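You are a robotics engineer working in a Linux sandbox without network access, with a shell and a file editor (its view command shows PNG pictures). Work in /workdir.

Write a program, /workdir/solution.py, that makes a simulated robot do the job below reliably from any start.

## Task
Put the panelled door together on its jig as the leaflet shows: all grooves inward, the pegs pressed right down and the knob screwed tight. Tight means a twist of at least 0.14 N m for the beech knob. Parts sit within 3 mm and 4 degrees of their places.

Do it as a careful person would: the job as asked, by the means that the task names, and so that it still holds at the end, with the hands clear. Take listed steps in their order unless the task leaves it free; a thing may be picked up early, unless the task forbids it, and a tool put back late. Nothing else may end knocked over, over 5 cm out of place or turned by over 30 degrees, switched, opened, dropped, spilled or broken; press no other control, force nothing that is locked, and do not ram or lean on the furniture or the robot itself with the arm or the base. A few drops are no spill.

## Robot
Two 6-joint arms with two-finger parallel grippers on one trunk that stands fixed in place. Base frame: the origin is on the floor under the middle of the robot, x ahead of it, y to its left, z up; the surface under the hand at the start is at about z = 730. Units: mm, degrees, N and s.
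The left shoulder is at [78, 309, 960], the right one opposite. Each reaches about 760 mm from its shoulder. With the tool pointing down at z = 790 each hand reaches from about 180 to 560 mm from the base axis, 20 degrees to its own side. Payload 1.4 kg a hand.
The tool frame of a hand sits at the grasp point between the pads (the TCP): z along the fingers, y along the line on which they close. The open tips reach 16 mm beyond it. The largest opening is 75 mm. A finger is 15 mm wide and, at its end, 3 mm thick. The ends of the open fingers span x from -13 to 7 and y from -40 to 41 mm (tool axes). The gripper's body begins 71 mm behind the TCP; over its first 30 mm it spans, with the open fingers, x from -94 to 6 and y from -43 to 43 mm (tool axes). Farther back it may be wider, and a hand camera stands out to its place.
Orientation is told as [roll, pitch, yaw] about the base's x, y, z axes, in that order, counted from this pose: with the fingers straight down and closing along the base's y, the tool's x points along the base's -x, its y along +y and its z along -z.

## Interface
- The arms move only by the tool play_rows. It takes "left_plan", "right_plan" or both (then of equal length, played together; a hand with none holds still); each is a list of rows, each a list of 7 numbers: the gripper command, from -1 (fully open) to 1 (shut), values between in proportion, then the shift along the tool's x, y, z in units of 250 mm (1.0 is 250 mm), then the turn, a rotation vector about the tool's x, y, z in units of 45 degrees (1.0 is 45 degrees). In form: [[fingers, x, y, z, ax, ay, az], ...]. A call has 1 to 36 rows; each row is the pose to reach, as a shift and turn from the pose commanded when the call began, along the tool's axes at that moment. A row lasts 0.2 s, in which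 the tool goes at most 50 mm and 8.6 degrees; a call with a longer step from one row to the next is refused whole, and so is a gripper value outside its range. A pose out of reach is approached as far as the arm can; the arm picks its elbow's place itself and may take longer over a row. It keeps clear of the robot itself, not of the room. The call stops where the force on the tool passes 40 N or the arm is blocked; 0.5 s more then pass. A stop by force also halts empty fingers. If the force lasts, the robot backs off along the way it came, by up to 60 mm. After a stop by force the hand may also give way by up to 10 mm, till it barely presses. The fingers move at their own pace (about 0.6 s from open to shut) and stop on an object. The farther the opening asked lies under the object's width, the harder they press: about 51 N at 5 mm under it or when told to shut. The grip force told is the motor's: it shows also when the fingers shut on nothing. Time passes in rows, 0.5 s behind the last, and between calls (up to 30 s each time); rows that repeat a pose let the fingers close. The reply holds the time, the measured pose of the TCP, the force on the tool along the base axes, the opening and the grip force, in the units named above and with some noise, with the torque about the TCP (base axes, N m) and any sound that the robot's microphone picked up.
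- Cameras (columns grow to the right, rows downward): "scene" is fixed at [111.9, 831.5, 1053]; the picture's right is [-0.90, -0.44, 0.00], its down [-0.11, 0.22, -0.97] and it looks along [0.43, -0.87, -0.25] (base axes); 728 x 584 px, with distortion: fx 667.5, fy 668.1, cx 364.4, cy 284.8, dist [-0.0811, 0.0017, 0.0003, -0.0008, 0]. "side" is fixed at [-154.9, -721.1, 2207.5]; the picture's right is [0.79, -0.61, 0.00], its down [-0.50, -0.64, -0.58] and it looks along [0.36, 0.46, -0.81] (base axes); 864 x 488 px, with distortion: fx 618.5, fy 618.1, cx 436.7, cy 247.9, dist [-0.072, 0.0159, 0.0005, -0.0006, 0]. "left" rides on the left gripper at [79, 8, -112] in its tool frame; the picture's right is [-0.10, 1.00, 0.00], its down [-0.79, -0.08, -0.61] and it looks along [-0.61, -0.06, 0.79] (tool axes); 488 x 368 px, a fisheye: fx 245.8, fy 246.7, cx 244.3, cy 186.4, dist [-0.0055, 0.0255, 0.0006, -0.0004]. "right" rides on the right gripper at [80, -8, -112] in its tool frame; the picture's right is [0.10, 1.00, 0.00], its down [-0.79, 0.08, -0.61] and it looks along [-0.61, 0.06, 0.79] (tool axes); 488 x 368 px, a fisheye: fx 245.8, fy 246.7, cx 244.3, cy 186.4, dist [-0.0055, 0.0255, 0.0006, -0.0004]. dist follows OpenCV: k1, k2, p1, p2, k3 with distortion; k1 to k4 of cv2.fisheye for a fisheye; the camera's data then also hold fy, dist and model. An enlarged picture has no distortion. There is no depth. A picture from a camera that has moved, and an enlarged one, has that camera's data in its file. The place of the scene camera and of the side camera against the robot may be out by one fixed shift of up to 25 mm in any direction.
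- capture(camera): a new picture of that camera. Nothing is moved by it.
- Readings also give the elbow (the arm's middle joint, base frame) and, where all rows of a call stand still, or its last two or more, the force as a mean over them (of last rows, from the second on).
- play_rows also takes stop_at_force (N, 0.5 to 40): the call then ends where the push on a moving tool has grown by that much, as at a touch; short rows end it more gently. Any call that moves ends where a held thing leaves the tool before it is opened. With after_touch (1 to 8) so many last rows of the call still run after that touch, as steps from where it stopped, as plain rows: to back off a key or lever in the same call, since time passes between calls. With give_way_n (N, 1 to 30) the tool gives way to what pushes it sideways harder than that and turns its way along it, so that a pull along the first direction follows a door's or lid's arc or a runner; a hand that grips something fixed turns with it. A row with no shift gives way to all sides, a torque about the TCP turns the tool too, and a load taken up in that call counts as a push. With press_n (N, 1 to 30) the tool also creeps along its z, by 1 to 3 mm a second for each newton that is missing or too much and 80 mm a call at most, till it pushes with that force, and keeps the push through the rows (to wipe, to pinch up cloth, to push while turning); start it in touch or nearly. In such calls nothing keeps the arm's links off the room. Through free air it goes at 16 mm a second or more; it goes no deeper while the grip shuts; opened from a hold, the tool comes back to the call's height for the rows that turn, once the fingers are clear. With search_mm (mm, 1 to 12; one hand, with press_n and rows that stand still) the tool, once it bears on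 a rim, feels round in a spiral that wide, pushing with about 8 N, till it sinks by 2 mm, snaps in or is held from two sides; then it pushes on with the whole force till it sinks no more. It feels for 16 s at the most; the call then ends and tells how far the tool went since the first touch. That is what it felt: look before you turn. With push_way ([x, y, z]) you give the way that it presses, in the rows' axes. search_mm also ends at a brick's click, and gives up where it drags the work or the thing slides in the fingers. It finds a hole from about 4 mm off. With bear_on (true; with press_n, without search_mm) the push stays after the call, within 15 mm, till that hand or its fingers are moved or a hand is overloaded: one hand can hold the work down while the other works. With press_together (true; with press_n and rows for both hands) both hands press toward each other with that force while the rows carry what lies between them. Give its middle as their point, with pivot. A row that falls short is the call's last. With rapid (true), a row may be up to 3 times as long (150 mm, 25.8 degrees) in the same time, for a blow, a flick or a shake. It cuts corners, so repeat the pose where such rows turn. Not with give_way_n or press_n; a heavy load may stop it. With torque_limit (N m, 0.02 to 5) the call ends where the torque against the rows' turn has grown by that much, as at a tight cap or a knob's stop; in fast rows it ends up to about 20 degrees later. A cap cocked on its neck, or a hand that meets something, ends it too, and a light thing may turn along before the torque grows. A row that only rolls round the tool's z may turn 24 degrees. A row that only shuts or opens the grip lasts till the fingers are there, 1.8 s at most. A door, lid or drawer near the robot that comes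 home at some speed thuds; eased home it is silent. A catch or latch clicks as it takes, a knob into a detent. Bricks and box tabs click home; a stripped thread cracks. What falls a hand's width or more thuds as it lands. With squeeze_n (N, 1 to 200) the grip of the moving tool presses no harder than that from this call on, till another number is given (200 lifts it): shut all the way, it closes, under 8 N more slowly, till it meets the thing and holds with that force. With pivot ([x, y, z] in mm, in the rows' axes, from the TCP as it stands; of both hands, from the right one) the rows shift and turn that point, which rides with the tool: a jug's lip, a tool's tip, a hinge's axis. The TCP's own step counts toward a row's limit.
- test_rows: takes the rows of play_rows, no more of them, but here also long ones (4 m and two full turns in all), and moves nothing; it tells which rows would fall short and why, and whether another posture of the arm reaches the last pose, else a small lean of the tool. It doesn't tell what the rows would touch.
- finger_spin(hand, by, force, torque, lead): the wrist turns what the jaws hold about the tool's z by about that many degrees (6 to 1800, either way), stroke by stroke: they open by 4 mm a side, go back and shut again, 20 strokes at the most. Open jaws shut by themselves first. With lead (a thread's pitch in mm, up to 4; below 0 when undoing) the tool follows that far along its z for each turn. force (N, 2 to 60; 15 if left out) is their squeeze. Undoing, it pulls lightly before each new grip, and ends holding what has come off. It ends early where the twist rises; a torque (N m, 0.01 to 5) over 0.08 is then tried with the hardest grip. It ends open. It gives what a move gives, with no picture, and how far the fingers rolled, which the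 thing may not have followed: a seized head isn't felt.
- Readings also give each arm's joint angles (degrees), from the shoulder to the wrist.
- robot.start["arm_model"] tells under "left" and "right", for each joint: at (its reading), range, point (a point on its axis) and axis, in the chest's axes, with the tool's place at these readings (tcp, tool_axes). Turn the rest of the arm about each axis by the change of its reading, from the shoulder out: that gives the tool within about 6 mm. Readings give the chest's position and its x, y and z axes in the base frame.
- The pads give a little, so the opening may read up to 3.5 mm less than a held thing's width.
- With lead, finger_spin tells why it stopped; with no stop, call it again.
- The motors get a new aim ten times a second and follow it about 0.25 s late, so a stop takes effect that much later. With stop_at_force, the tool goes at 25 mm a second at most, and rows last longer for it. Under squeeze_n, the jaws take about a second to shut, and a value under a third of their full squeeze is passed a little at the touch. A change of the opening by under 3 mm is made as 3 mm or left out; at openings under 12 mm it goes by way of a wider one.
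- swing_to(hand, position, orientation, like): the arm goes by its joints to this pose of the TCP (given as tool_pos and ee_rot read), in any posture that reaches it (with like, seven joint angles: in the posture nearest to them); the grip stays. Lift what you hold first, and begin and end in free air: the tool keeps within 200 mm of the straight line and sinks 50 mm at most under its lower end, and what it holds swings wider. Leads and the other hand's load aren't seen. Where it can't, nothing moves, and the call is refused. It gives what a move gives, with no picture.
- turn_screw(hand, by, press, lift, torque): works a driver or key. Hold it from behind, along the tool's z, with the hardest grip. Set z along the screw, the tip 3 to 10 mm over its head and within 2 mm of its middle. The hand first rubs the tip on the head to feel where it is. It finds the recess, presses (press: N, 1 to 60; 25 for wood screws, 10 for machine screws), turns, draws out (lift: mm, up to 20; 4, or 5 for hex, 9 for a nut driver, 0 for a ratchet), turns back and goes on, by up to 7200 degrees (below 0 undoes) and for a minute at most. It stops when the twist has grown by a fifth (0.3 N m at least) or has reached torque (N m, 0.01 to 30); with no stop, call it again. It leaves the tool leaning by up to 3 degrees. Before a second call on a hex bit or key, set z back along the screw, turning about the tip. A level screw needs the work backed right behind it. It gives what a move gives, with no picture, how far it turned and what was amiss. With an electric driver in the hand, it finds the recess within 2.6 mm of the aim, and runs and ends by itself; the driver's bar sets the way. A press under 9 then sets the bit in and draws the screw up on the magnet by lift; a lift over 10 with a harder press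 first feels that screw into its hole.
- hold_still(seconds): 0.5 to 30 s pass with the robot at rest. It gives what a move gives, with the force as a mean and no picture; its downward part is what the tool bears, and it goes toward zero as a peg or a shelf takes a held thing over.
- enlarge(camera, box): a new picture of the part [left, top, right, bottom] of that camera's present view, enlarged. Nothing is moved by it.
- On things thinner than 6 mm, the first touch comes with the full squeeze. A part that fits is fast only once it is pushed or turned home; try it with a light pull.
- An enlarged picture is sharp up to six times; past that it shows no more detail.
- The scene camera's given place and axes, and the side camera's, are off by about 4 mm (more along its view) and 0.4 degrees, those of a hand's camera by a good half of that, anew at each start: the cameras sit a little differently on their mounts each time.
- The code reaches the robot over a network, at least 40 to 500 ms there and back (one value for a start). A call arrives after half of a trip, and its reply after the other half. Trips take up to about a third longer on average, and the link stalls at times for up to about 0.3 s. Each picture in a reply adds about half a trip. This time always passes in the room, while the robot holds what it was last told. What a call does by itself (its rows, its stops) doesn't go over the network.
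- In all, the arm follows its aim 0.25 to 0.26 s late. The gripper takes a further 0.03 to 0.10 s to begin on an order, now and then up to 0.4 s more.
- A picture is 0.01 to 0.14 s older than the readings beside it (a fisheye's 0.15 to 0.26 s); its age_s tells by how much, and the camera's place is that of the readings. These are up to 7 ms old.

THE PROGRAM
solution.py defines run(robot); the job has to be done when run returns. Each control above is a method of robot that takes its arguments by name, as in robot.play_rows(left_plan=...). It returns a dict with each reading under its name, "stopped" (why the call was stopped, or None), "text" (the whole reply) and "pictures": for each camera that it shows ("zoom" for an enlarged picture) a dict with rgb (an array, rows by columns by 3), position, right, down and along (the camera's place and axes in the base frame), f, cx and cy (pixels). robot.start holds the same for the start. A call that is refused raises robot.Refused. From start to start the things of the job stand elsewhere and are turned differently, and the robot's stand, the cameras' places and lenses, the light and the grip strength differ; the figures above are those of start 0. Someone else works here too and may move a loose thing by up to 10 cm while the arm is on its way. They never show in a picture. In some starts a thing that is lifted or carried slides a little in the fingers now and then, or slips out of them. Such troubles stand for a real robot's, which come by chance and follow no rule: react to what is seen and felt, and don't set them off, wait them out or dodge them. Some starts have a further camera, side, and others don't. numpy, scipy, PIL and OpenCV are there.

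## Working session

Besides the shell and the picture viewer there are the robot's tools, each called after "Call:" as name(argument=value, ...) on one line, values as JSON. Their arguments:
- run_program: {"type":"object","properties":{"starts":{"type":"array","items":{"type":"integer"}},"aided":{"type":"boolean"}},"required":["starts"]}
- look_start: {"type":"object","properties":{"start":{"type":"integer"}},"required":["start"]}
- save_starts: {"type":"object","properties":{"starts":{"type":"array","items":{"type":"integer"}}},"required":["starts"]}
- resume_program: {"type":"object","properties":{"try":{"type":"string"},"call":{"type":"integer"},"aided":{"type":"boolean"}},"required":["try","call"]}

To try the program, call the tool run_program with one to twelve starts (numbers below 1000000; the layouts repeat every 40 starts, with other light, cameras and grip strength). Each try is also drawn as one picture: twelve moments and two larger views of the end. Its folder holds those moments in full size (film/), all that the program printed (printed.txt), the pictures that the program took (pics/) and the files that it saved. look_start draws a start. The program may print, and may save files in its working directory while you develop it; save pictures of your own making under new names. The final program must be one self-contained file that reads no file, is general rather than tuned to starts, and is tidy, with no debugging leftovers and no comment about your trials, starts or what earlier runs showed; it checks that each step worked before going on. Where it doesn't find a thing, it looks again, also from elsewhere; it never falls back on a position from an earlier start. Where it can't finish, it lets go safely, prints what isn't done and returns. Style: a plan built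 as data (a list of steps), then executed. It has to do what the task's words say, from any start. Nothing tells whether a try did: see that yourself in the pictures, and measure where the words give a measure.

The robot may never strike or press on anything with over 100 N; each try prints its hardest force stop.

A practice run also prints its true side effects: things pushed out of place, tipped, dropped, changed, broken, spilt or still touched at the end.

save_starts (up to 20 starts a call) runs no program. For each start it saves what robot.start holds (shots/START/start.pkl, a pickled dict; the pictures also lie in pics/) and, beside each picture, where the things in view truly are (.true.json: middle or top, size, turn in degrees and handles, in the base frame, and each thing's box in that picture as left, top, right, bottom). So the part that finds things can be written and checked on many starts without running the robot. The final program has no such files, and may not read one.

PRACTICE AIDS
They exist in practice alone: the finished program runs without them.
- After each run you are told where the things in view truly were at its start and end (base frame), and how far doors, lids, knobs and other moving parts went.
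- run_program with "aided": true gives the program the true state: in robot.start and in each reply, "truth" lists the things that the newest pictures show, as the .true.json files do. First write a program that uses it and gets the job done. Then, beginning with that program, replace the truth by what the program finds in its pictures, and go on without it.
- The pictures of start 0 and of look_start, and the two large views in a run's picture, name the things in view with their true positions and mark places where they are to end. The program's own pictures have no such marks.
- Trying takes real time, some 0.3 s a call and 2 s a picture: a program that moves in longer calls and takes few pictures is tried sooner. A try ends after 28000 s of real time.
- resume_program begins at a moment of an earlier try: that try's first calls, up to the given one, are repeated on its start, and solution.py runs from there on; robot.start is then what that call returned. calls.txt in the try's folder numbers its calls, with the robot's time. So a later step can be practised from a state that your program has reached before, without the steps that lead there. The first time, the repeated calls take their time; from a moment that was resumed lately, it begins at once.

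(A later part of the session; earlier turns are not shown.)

View /tmp/s.png

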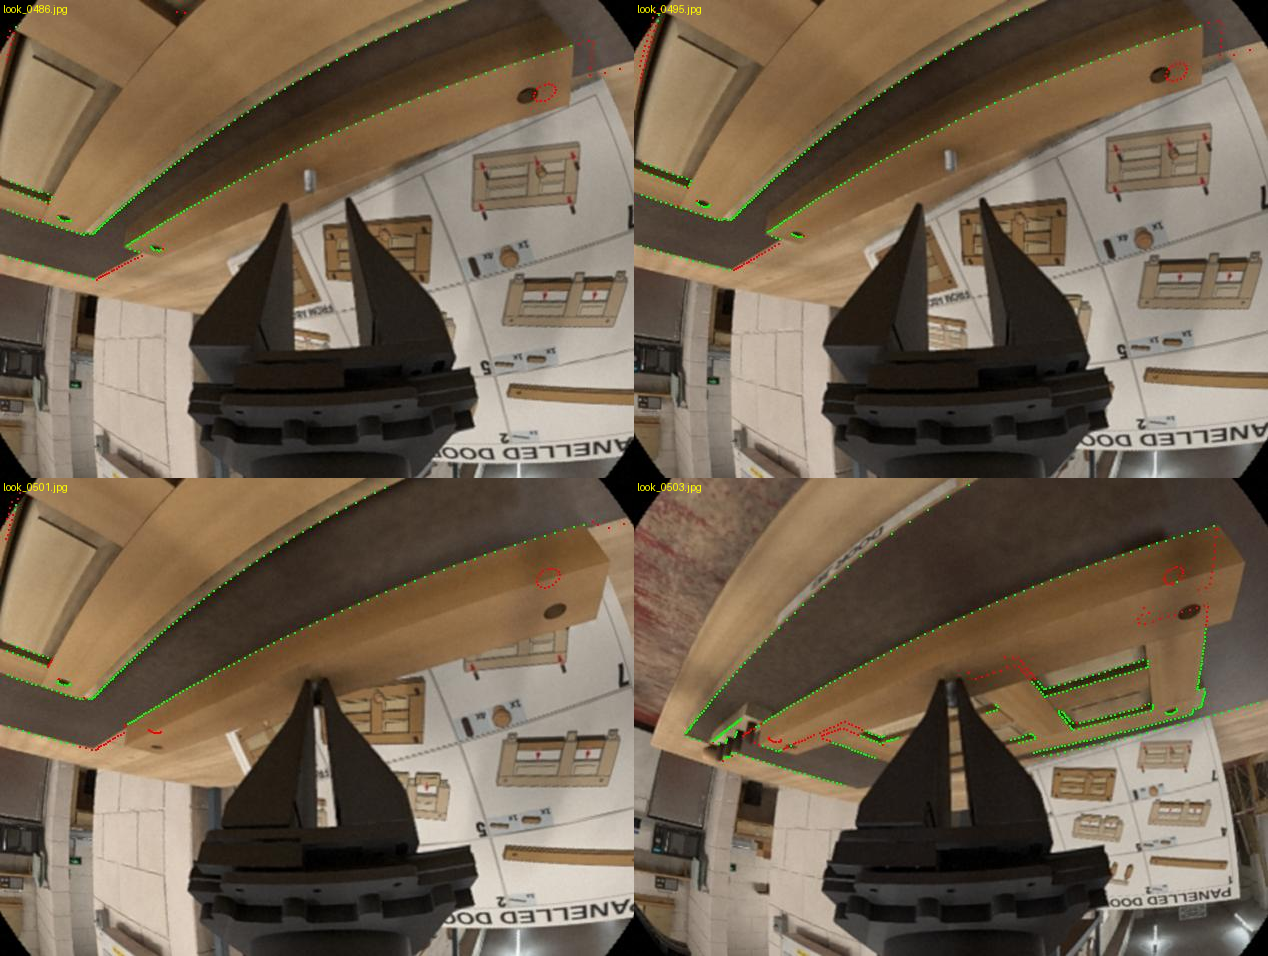

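```bash
cd /workdir/dev; wc -l src/*.py; cat src/7_job.py
```

```text
   143 src/1_geometry.py
   124 src/2_shapes.py
   299 src/3_vision.py
   397 src/4_filter.py
   291 src/5_arm.py
   173 src/6_grasp.py
   566 src/7_job.py
    39 src/8_plan.py
  2032 total

# ------------------------------------------------------------------ the job

KIT = ["knob stile", "middle rail", "end rail", "end rail", "long muntin", "short muntin",
       "long panel", "long panel", "short panel", "short panel", "knob"]
GRIP_FORCE, SPIN_GRIP, LIGHT_GRIP = 40, 15, 6
TIGHT = 0.2    # N m on the knob: the 0.14 that is asked for, and a margin for the reading
# Ever stronger efforts to slide a part that sticks: how far the aim leads it, and by how many mm and degrees it is wagged.
WAGS = [(10, 0, 0), (12, 2, 0.5), (14, 3, 1.5), (16, 4, 2), (18, 5, 3), (22, 6, 3)]
# Where a peg or the knob is tapped down, around the seat as it was seen, till it drops in.
TAPS = np.r_[np.zeros((3, 3)), ring(1.2, 0, 5), ring(2.3, 0, 8)]
# Rounds of looks for lost parts: the spots' x and y, the camera's distance, and the hand's yaws by preference.
SEARCH = [((0,), (305, 100, -100, -305), 325, (90, -90, 0)), ((-100, 100), (330, 110, -110, -330), 290, (0, 45, -45))]
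TRIES = 5


def tipped(T, lean, ahead=21.6):
    """A panel's pose T, tipped forward on its leading edge: so the hand that holds it leans away from the robot."""
    edge = pose((T[0, 3] + ahead, 0, 0))
    return edge @ pose(turn=(0, lean, 0)) @ inv(edge) @ T


def offset(thing, back=0.0):
    """How far a part's middle, or its point so far back toward the robot, is from where it belongs."""
    turn = wrap(yaw_of(thing.T) - yaw_of(thing.goal), 180)
    return thing.T[:2, 3] - thing.goal[:2, 3] - (0, back * math.sin(turn * RAD))


def misplaced(thing):
    return np.linalg.norm(offset(thing)) > 3 or abs(wrap(yaw_of(thing.T) - yaw_of(thing.goal), thing.shape.period)) > 4


class Job:
    def __init__(self, robot):
        self.robot, self.world = robot, World()
        self.arms = [Arm(robot, self.world, name) for name in ("left", "right")]
        self.worker = self.arms[0]
        hinge = self.world.add_thing("hinge stile", flat(69, 0, 90), 1)
        hinge.goal, hinge.fixed = hinge.T, True
        for kind in KIT:
            self.world.add_thing(kind, flat(0, 300), 0).lost = True

    def use(self, arm):
        """Give this arm the board for itself."""
        for other in self.arms:
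            other.idle = other is not arm
            if other.idle:
                other.park()
        self.worker = arm
        return arm

    def inspect(self, point, distance, yaws=(0, 90, -90)):
        """Look at a point with whichever hand sees it best. Tells whether one does."""
        _, T, arm = cheapest([(*arm.viewpoint(np.asarray(point, float), distance, yaws), arm) for arm in self.arms])
        if T is not None:
            self.use(arm).travel(T)
            arm.look()
        return T is not None

    def find_jig(self):
        world = self.world
        views = {name: View(picture) for name, picture in self.robot.start["pictures"].items()}
        for arm in self.arms:
            views[arm.name].hide_gripper(arm.mount.T, arm.gap)
        world.find_board(views.values())
        for arm in self.arms:
            look = [views[arm.name]] if arm.command is None else arm.shoot()
            for y in (100, 0, 200, None):
                if world.first_fit(arm, look):
                    break
                T = None if y is None else arm.viewpoint(np.array([30, y * arm.side, 0]), 370, (0, 45, -45))[1]
                if T is None:
                    raise Trouble("the jig was not found")
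                self.use(arm).travel(T)
                look = arm.shoot()
        for x, y in PEG_RACK:
            world.add_thing("peg", flat(x, y, 0, 2), 0.7)

    def search(self):
        """Look over the board till every part is found, beginning where a lost one was last."""
        lost = [thing for thing in self.world.things if thing.lost]
        last, looks, views = lost[0].T[:2, 3] if lost else (0, 0), [], []
        if lost and lost[0].trail:
            looks = [(last, 260, (90, -90, 0)), (last, 260, (0, 45, -45))]
        for xs, ys, distance, yaws in SEARCH:
            looks += [(spot, distance, yaws) for spot in sorted(itertools.product(xs, ys), key=lambda spot: math.dist(spot, last))]
        for spot, distance, yaws in looks:
            if lost and self.inspect((*spot, 10), distance, yaws):
                views += self.worker.views
                self.world.find_lost(views[-2:], len(views) > (1 if len(lost) < 3 else 4))
                lost = [thing for thing in self.world.things if thing.lost]
        if lost:
            raise Trouble("not found: " + ", ".join(thing.kind for thing in lost))

    # -- taking and laying down

    def pick(self, grasp):
        """Take a thing with this grasp and lift it clear. Tells whether it is in the hand."""
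        arm, thing, world = self.use(grasp.arm), grasp.thing, self.world
        _, planned, gap = grasp.pick_cost(thing.T, arm.obstacles(thing))
        turn, back = inv(thing.T) @ planned, grasp.rise * planned[:3, 2]
        arm.set_gap(gap)
        arm.travel(moved(grasp.tool(planned), *back))
        fit = arm.look()[thing]
        if thing.lost or fit.poor or np.abs(thing.T @ turn - planned)[:2].dot((40, 40, 0, 1)).max() > 8:
            return False
        tool = grasp.tool(thing.T @ turn)
        arm.settle(tool, 1.2, lead=arm.line(arm.pose(), moved(tool, *(0.1 * back)), 6))
        arm.set_gap(0, squeeze_n=GRIP_FORCE)
        if not -4.5 < arm.gap - grasp.width < 2:
            arm.set_gap(gap)
            arm.slide(moved(tool, *back))
            world.disturb(thing, 5)
            return False
        world.attach(thing, arm, turn)
        off, across = inv(grasp.hold @ thing.T), grasp.hold[:3, 1]    # the pads centre the thing and square it
        off = pose(off[:3, 3] - across * (off[:3, 3] @ across), across * (turn_of(off) @ across))
        thing.T, arm.load, arm.grasp = inv(off @ grasp.hold), thing, grasp
        world.blur(thing.index, (0.4, 0.4, 0.3, 0.6, 0.6, 0.5))
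        arm.slide(moved(tool, *back))
        return True

    def push(self, thing, point, way):
        """Push a lying thing with shut fingers along the line through point, by way or a little less. Tells whether a hand can."""
        _, arm, touch = plan_push(self.arms, thing, point, way)
        if arm is None:
            return False
        world, was, length, along = self.world, thing.T, np.linalg.norm(way), unit(way)
        behind, touch = moved(touch, *(-6 * along)), moved(touch, *(arm.play_of_tip * along))
        self.use(arm).set_gap(0, squeeze_n=200)
        arm.travel(moved(behind, z=22))
        arm.look()
        if thing.lost or np.linalg.norm(thing.T[:2, 3] - was[:2, 3]) > 3:
            return True
        arm.settle(behind, tries=1, lead=arm.line(arm.pose(), moved(behind, z=3), 6))
        tip, gone, aim = (2.5, 0, 10), 0.0, length - 1.5
        for _ in range(6):
            T = moved(touch, *(aim * along))
            arm.play(arm.trembling(arm.line(arm.pose(), T, 2.5) + [arm.aim(T)] * 3, 1.0))
            gone = max(gone, (apply(arm.pose(), tip) - apply(touch, tip))[:2] @ along)
            if gone > length - 0.6:
                break
            aim += min(0.8 * (length - gone), 3)
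        T, lengthwise = moved(was, *(gone * along)), thing.fixed and along[0] > 0.9
        if thing.fixed:
            self.stir(0.3 if lengthwise else 0.5 + length / 3)
            world.found_at(thing, T, 1.5 if lengthwise else 1.5 + length / 3)
        else:
            world.found_at(thing, resting(thing.shape, T, world.solids(thing)), 5)
        back = moved(arm.pose(), *(-6 * along))
        arm.follow(arm.line(arm.pose(), back, 2) + arm.line(back, moved(back, *(-3 * along), 26), 6))
        arm.look()
        if lengthwise:
            arm.play_of_tip = np.clip(arm.play_of_tip + 0.7 * (T[0, 3] - thing.T[0, 3]), 0, 3)
        return True

    def check_load(self, grasp, *details):
        """Look how the thing sits in the fingers."""
        arm, load, world = grasp.arm, grasp.thing, self.world
        arm.views = arm.shoot(details)
        before = world.save()
        results = [(0, before)]
        for spread in (1, 4, 8):
            world.blur(load.index, grasp.slip * spread)
            fit = world.take_in(arm, arm.views)[load]
            if fit.share > 0.8 and fit.worst > 0.5 or fit.count < 25 and spread == 1:
                return
            if fit.share > 0.45:
                results.append((spread / 50 - max(fit.share, 0.6), world.save()))
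            world.restore(before)
        world.restore(cheapest(results)[1])

    def bring(self, grasp, T, height=2.0):
        """Carry the load to rest this high over T."""
        arm = grasp.arm
        arm.travel(arm.holding(moved(T, z=height + 8)))
        self.check_load(grasp)
        for _ in range(3):
            arm.settle(arm.holding(moved(T, z=height)), tries=1)
            self.check_load(grasp)
            if np.linalg.norm(grasp.thing.pose()[:3, 3] - moved(T, z=height)[:3, 3]) < 4.5:
                return
            arm.slide(arm.holding(moved(T, z=height + 8)))
        raise Trouble(f"the {grasp.thing.kind} does not come down at its place")

    def release(self, grasp, room=20.0):
        """Let go of the load, which lies on something, draw the hand up and look at it."""
        arm, thing = grasp.arm, grasp.thing
        arm.play([arm.q - SETTLING_BIAS] * 2)
        T = thing.pose()
        arm.set_gap(min(75, grasp.width + room), squeeze_n=200)
        arm.load = None
        self.world.put(thing, flat(T[0, 3], T[1, 3], yaw_of(T)), np.multiply(1.5, LYING))
        arm.slide(moved(arm.pose(), z=grasp.rise), 4)
        return arm.look()[thing]

    def put_down(self, grasp, T):
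        arm = grasp.arm
        T = grasp.strain([T], arm.obstacles(), grasp.gap)[1][0]
        self.bring(grasp, T)
        arm.play(arm.shaken(arm.aim(arm.holding(T), (0, 0, -2))))
        self.release(grasp)

    def take(self, thing, stations):
        """Get the thing into a hand that can bring it through the stations. Gives the grasp, and the stations turned to suit."""
        for _ in range(8):
            if thing.hand is not None:
                grasp = thing.hand.grasp
                cost, turned = grasp.work_cost(stations, grasp.arm.obstacles())
                if cost < math.inf:
                    return grasp, turned
                self.lay_aside(grasp)
            if thing.lost:
                self.search()
            cost, grasp, via = plan_grasp(self.arms, thing, stations)
            if cost == math.inf:
                way = plan_shove(self.arms, thing) if ease_of_taking(self.arms, thing, thing.T) > 15 else None
                if way is None or not self.push(thing, thing.T[:2, 3], way):
                    raise Trouble(f"no hand can take the {thing.kind} to its place")
            elif self.pick(grasp):
                self.check_load(grasp)
                if via is not None:
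                    self.put_down(grasp, via)
        raise Trouble(f"the {thing.kind} could not be taken")

    def spare_places(self, thing):
        """Free places outside the work area, the nearest first."""
        here = thing.pose()
        places = [T for T in free_places(self.arms[0], thing, self.arms[0].obstacles(thing)) if not in_the_way(thing, T)]
        return sorted(places, key=lambda T: np.linalg.norm(T[:2, 3] - here[:2, 3]) + abs(wrap(yaw_of(T) - yaw_of(here), 180)))

    def lay_aside(self, grasp):
        things = grasp.arm.obstacles()
        T = next((T for T in self.spare_places(grasp.thing) if grasp.strain([T], things, grasp.gap)[0] < 6), None)
        if T is None:
            raise Trouble(f"there is no room to lay the {grasp.thing.kind} down")
        self.put_down(grasp, T)

    def clear_way(self):
        """Find what is lost, and take loose parts out of the work area."""
        self.search()
        for thing in self.world.things:
            if thing.kind in KIT and thing.goal is None and in_the_way(thing, thing.pose()):
                self.lay_aside(self.take(thing, self.spare_places(thing)[:1])[0])

    # -- sliding parts together

    def stir(self, mm):
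        """The parts of the door may have shifted."""
        for thing in self.world.things:
            if thing.goal is not None and thing.hand is None:
                self.world.disturb(thing, mm)

    def feed(self, grasp, start, end, beyond):
        """Slide the load along the board from start to end, wagging it where it sticks. Tells whether it got there.

        The grip is light, so the load stays flat however the soft wrist gives. The aim may lie so far beyond the end.
        """
        arm, load, hold = grasp.arm, grasp.thing, inv(grasp.thing.T)
        arm.play(arm.shaken(arm.aim(start @ hold, (0, 0, -2.5))))
        if not grasp.round:
            arm.set_gap(0, squeeze_n=LIGHT_GRIP)
        level = moved(end, start[0, 3] - end[0, 3])
        stalls, trim, origin = 0, 0.0, (level @ hold)[0, 3]

        def aim(x, lead, y=0.0, yaw=0.0):
            T = moved(level, x + 0.5 * lead, y + trim) @ flat(0, 0, yaw)
            return arm.aim(tipped(T, np.clip(tilt_of(start) - x - lead, 0, tilt_of(start))) @ hold, (0.1 * lead, 0, -2))

        while stalls < len(WAGS):
            (lead, sway, turn), was, x = WAGS[stalls], load.pose()[0, 3], arm.pose()[0, 3] - origin
            lead = min(lead + 12 * (x > 15 and not stalls), end[0, 3] + beyond + 2 * stalls - was)
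            phases = np.arange(16 if stalls else 6 + lead // 3) * math.pi / 4
            rows = [aim(x, lead * min(1, (k + 1) / (3 + lead / 4)), sway * math.sin(a), -turn * math.cos(a)) for k, a in enumerate(phases)]
            arm.play(arm.trembling(rows + [aim(x, lead)]))
            self.stir(0.4)
            self.check_load(grasp)
            if load.pose()[2, 3] > 5 + tilt_of(start) / 4:
                break
            if load.pose()[0, 3] > end[0, 3] - (1.0 if beyond > 5 else 4.0):
                return True
            stalls = 0 if load.pose()[0, 3] > was + 3 else stalls + 1
            trim = np.clip(trim + 0.6 * (start[1, 3] - load.pose()[1, 3]), -3, 3)
        return False

    def withdraw(self, grasp, start):
        """Slide the load back out of the door and let it lie there."""
        arm = grasp.arm
        for pull in (0.5, 1.5, 3):
            T = arm.holding(moved(start, -3))
            arm.play(arm.trembling([arm.aim(U, (-pull, 0, -1.5)) for U in blend(arm.pose(), T, 4 + rows_between(arm.pose(), T, 3, 2))]))
            self.stir(1.5)
            self.check_load(grasp)
            if grasp.thing.pose()[0, 3] < start[0, 3] + 1:
                break
        self.release(grasp, 12)

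    def nudge(self, thing, short, aside, back=0.0):
        """Push a part of the door if it is so far short of home, or its point so far back is so far aside. Tells whether it did."""
        x, y = offset(thing, back)
        point = thing.goal[:2, 3] + (x - back, y)
        return (x < -short and self.push(thing, point, np.array([-x, 0.0]))
                or abs(y) > aside and self.push(thing, point, np.array([0.0, -y])))

    def line_up_rails(self, tolerance):
        """Push the rails home and their free tenons into line, where other parts have moved them."""
        rails = [thing for thing in self.world.things if "rail" in thing.kind and thing.fixed]
        for _ in range(7):
            rails.sort(key=lambda rail: -abs(offset(rail, TENON_SPOT)[1]))
            if not any(self.nudge(rail, 3, tolerance, TENON_SPOT) for rail in rails):
                break
        return rails

    def choose(self, kind, goal, stations):
        """The part that is meant for this goal: of those not yet used, the easiest to bring there."""
        alike = [t for t in self.world.things if t.kind == kind]
        free = [t for t in alike if t.goal is not None and np.abs(t.goal - goal)[:2, 3].max() < 20] or [t for t in alike if t.goal is None]
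        thing = min(free, key=lambda t: plan_grasp(self.arms, t, stations)[0]) if len(free) > 1 else free[0]
        thing.goal = goal
        return thing

    def way_in(self, thing, entry, let_go, rails):
        """Where a part is set down and where it is let go: in line with the rails that it meets, and clear of their ends."""
        x, y = thing.goal[:2, 3]
        met = np.array([offset(rail, TENON_SPOT) for rail in rails if abs(rail.goal[1, 3] - y) < thing.shape.length / 2 + 25] or [(0, 0)])
        aside = np.clip((met[:, 1].min() + met[:, 1].max()) / 2, -3, 3)
        start, end = moved(thing.goal, entry - x + min(0, met[:, 0].min() + 1), aside), moved(thing.goal, let_go - x, aside)
        if "panel" in thing.kind:
            grasps, things = Grasp.options(self.arms, thing), self.arms[0].obstacles(thing)
            start = cheapest([(lean / 2 + min(g.work_cost([T, end], things)[0] for g in grasps), T)
                              for lean in (0, 4, 8, 12) for T in [tipped(start, lean)]])[1]
        return [start, end]

    def slide_in(self, kind, goal, entry, let_go, tolerance=2.5):
        """Slide a part in along x from entry, once the rails are in line within the tolerance.

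        It is let go at let_go, and pushed on with the fingertips if that is short of the goal.
        """
        goal = flat(*goal)
        thing = self.choose(kind, goal, [moved(goal, x - goal[0, 3]) for x in (entry, let_go)])
        if not thing.fixed:
            if thing.hand is not None:
                self.lay_aside(thing.hand.grasp)
            self.clear_way()
            rails = [] if "rail" in kind else self.line_up_rails(tolerance)
            grasp, (start, end) = self.take(thing, self.way_in(thing, entry, let_go, rails))
            self.bring(grasp, start)
            held_home = let_go == goal[0, 3]
            try:
                if not self.feed(grasp, start, end, 8 if held_home else 1):
                    raise Trouble(f"the {kind} sticks")
            except Trouble:
                if thing.hand is None:
                    thing.fixed = not thing.lost and thing.T[0, 3] > entry + 12
                else:
                    self.withdraw(grasp, start)
                raise
            self.release(grasp, 20 if held_home else 9)
            thing.fixed = True
        for _ in range(4):
            self.nudge(thing, 1.3, math.inf)
        if offset(thing)[0] < -3:
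            raise Trouble(f"the {kind} does not go home")

    # -- pegs and knob

    def part(self, kind):
        return next(thing for thing in self.world.things if thing.kind == kind)

    def set_in(self, thing, stile, spot, mouth, depth):
        """Take a peg or the knob and tap it down on its seat, a spot on a stile, till it drops in by about that depth.

        A touch beside the seat tells its height in the fingers, and each landing corrects the next aim.
        Gives the grasp, and the tool's pose as a function of the load's height.
        """
        def seat(z, yaw=0.0):
            return flat(*apply(stile.T, (*spot, 0))[:2], yaw, z)

        grasp, (over, _) = self.take(thing, [seat(mouth + 14), seat(mouth - depth)])
        arm, trim, top = grasp.arm, np.zeros(3), stile.shape.holes[0][2]
        beside = np.array([0, -np.sign(spot[0]) * (12 + 0.6 * grasp.width), 0])

        def tool(z):
            return arm.holding(seat(z, yaw_of(over)))

        def tap(aside, high, low):
            arm.tap(*(moved(tool(z), *(aside + trim)) for z in (high, low)))
            miss = seat(0)[:2, 3] + aside[:2] - thing.pose()[:2, 3]
            trim[:2] = (trim[:2] + 0.6 * miss).clip(-4, 4)

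        for k, aside in enumerate(np.tile(TAPS, (2, 1))):
            if k % 8 == 0:
                arm.travel(moved(tool(mouth + 14), *beside))
                self.stir(0.5)
                self.check_load(grasp)
                tap(beside, top + 12, top - 8)
                self.world.blur(thing.index, (0.3, 0, 1.5, 0, 0, 0))
                self.world.rests_at(thing, top - 0.5)
                self.check_load(grasp, seat(top)[:3, 3] + beside / 2)
                arm.slide(moved(tool(mouth + 10), *beside))
            tap(aside, mouth + 12, mouth - depth)
            if thing.pose()[2, 3] < mouth - 2.8:
                return grasp, tool
        raise Trouble(f"the {thing.kind} does not find its seat")

    def press_peg(self, stile, hole):
        stile = self.part(stile)
        spot = stile.shape.holes[hole][:2]
        seat = flat(*apply(stile.T, (*spot, 0))[:2])
        peg = self.choose("peg", seat, [moved(seat, z=z) for z in (34, 14)])
        if not peg.fixed:
            self.sink_peg(peg, stile, spot)
        arm = self.worker
        for _ in range(3):
            if "snap" not in arm.heard:
                self.press_top(arm, peg)
        if "snap" not in arm.heard or peg.T[2, 3] > PEG_HOME + 3:
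            raise Trouble("the peg is not right down")

    def sink_peg(self, peg, stile, spot):
        """Work a peg down through the stile and the tenon, and press it as hard as the grip holds."""
        grasp, tool = self.set_in(peg, stile, spot, 20, 7)
        arm = grasp.arm
        closing = stile.kind == "knob stile"    # a push toward the fence keeps that stile's joints closed
        arm.heard = ""
        for push, radius in ((4, 0), (10, 3), (16, 6), (24, 6)):
            heights = np.linspace(peg.pose()[2, 3] - 2, PEG_HOME - 1 - push / 4, 12)
            path = ring(radius, 0, 12, closing * push) * np.minimum(np.arange(1, 13) / 3, 1)[:, None]
            arm.follow([arm.aim(moved(tool(z), *p)) for z, p in zip(heights, path)])
            if not PEG_HOME + 6 < peg.pose()[2, 3] < 16:
                break
        if peg.pose()[2, 3] > PEG_HOME + 6:
            raise Trouble("the peg does not go down")
        arm.press(tool(peg.pose()[2, 3]), (5, 9, 13), closing)
        arm.set_gap(grasp.gap, squeeze_n=200)
        arm.load = None
        self.world.put(peg, flat(*apply(stile.T, (*spot, 0))[:2], 0, PEG_HOME), (0.2, 0.2, 3, 0, 0, 0))
        peg.fixed = True
        arm.slide(moved(arm.pose(), z=grasp.rise + 3), 4)
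        arm.look(apply(peg.T, (0, 0, 30)))

    def press_top(self, arm, peg):
        """Press on the top of a peg with shut fingertips."""
        arm.set_gap(0)
        tips = apply(arm.pose(), [(x, 0, TIP) for x in (0, 2.5, 5)])
        T, trim = moved(arm.pose(), *(apply(peg.T, (0, 0, 34)) - tips[np.argmin(tips[:, 2] - (0, 0.2, 0))])), np.zeros(3)
        for _ in range(5):
            arm.tap(moved(T, *trim[:2], 10), moved(T, *trim[:2], -6))
            miss = T[:3, 3] - arm.pose()[:3, 3]
            if np.linalg.norm(miss[:2]) < 1.5 and miss[2] < 4:
                break
            trim += 0.6 * miss
        arm.press(arm.pose(), (8, 14, 20, 25, 30, 35))
        arm.slide(moved(T, z=14), 4)
        arm.look(apply(peg.T, (0, 0, 30)))

    def set_knob(self):
        stile, knob = self.part("knob stile"), self.part("knob")
        grasp, tool = self.set_in(knob, stile, (STUD, 0), 32, 9)
        arm = grasp.arm
        arm.play(arm.shaken(arm.aim(tool(25), (0, 0, -3))))
        if knob.pose()[2, 3] > 28:
            raise Trouble("the knob does not go on its stud")
        arm.play(arm.shaken(arm.aim(tool(26)), 4, 1.2))
        arm.set_gap(grasp.gap)
        arm.load, knob.fixed = None, True
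        self.world.put(knob, flat(*apply(stile.T, (STUD, 0, 0))[:2], 0, 24), (0.2, 0.2, 0, 0, 0, 0))
        arm.slide(moved(arm.pose(), z=grasp.rise), 4)

    def on_knob(self, grasp, yaw):
        """The tool's pose around the knob on its stud."""
        return grasp.tool(flat(*apply(self.part("knob stile").T, (STUD, 0, 0))[:2], yaw, grasp.thing.T[2, 3]))

    def grip_knob(self, grasp, yaw, force, tolerance):
        """Look, come round the knob with open fingers, and shut them."""
        arm = grasp.arm
        self.stir(0.7)
        arm.look()
        T = self.on_knob(grasp, yaw)
        if np.abs(arm.pose() - T)[:3, 3].max() > tolerance:
            arm.settle(T, tolerance, lead=arm.line(arm.pose(), moved(T, z=1), 6))
        arm.set_gap(0, squeeze_n=force)
        if abs(arm.gap - grasp.width + 1) > 3:
            raise Trouble("the knob is not on its stud")

    def screw_knob(self):
        """Spin the knob down in strokes with a light grip, which slips when it seats; then tighten it with a firm one."""
        stile, knob = self.part("knob stile"), self.part("knob")
        _, grasp, first, sweep, firm_from = plan_spin(self.arms, knob)
        arm, squeeze, yaws = self.use(grasp.arm), SPIN_GRIP, [first]
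        arm.set_gap(grasp.gap)
        arm.travel(moved(self.on_knob(grasp, first), z=grasp.rise))
        for _ in range(3600 // sweep):
            firm, last = squeeze > SPIN_GRIP, yaws[-1]
            yaws = np.linspace(firm_from, firm_from - FIRM_STROKE, 10) if firm else np.linspace(first, first - sweep, 2 + sweep // 8)
            if last != yaws[0]:
                arm.follow([arm.aim(self.on_knob(grasp, yaw)) for yaw in np.linspace(last, yaws[0], 2 + int(abs(last - yaws[0])) // 8)[1:]])
            self.grip_knob(grasp, yaws[0], squeeze, 2 if firm else 3.5)
            square = np.clip(-0.6 * offset(stile), -1.5, 1.5)
            arm.follow([arm.aim(self.on_knob(grasp, yaw), (square[0] + firm * min(k + 1, 4), square[1], -1.5)) for k, yaw in enumerate(yaws[1:])])
            twist = arm.reply[arm.name + "_moment"][2]
            if firm:
                arm.follow([arm.aim(self.on_knob(grasp, yaws[-1]), (push, 0, 0)) for push in (3, 2, 1, 0)])
            arm.set_gap(grasp.gap)
            if firm and twist > TIGHT:
                print(f"The knob is tight at {twist:.2f} N m.")
                arm.slide(moved(arm.pose(), z=grasp.rise), 4)
                return
            knob.T = moved(knob.T, z=-min((yaws[0] - yaws[-1]) / 360, knob.T[2, 3] - 20))
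            squeeze = min(max(squeeze + 7, 23), 46) if twist > 0.065 else SPIN_GRIP
        raise Trouble("the knob does not get tight")

    def square_door(self):
        """The twist may have racked the frame within the play of its pegs: push it shut and square."""
        stile = self.part("knob stile")
        for _ in range(6):
            self.stir(1)
            self.inspect(apply(stile.goal, (100, 0, 15)), 220)
            if not self.nudge(stile, 1.4, 1.2):
                break
        if misplaced(stile):
            raise Trouble("the door is not square")

    # -- beginning, mishaps and end

    def check_door(self):
        """Look afresh at both ends of the door: every part has to be at its place."""
        parts = [thing for thing in self.world.things if thing.goal is not None and not thing.shape.round]
        for thing in parts:
            self.world.found_at(thing, thing.goal)
        for y in (90, -90):
            self.inspect((-12, y, 15), 240)
        astray = [thing.kind for thing in parts if misplaced(thing)]
        if astray:
            raise Trouble("not at their places: " + ", ".join(astray))

    def attempt(self, name, step, arguments):
        """Do a step, beginning it again where it goes wrong."""
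        for tries_left in reversed(range(TRIES)):
            try:
                return step(self, **arguments)
            except (Trouble, self.robot.Refused) as trouble:
                if not tries_left:
                    raise
                print(f"{name}: {trouble}. Trying again.")
                self.free_hands()

    def free_hands(self):
        """Open and raise each hand that is down among the parts without a load."""
        for arm in self.arms:
            if arm.load is None and arm.pose()[2, 3] < 60:
                arm.resume()
                if arm.gap > 3:
                    arm.set_gap(arm.gap + 10)
                arm.slide(moved(arm.pose(), z=70 - arm.pose()[2, 3]), 4)

    def finish(self):
        """Lay down what is still held, and take the hands away."""
        for arm in self.arms:
            try:
                if arm.load is not None:
                    self.lay_aside(arm.grasp)
                self.free_hands()
                arm.park()
            except (Trouble, self.robot.Refused) as trouble:
                print(f"The {arm.name} hand is not clear: {trouble}.")
```

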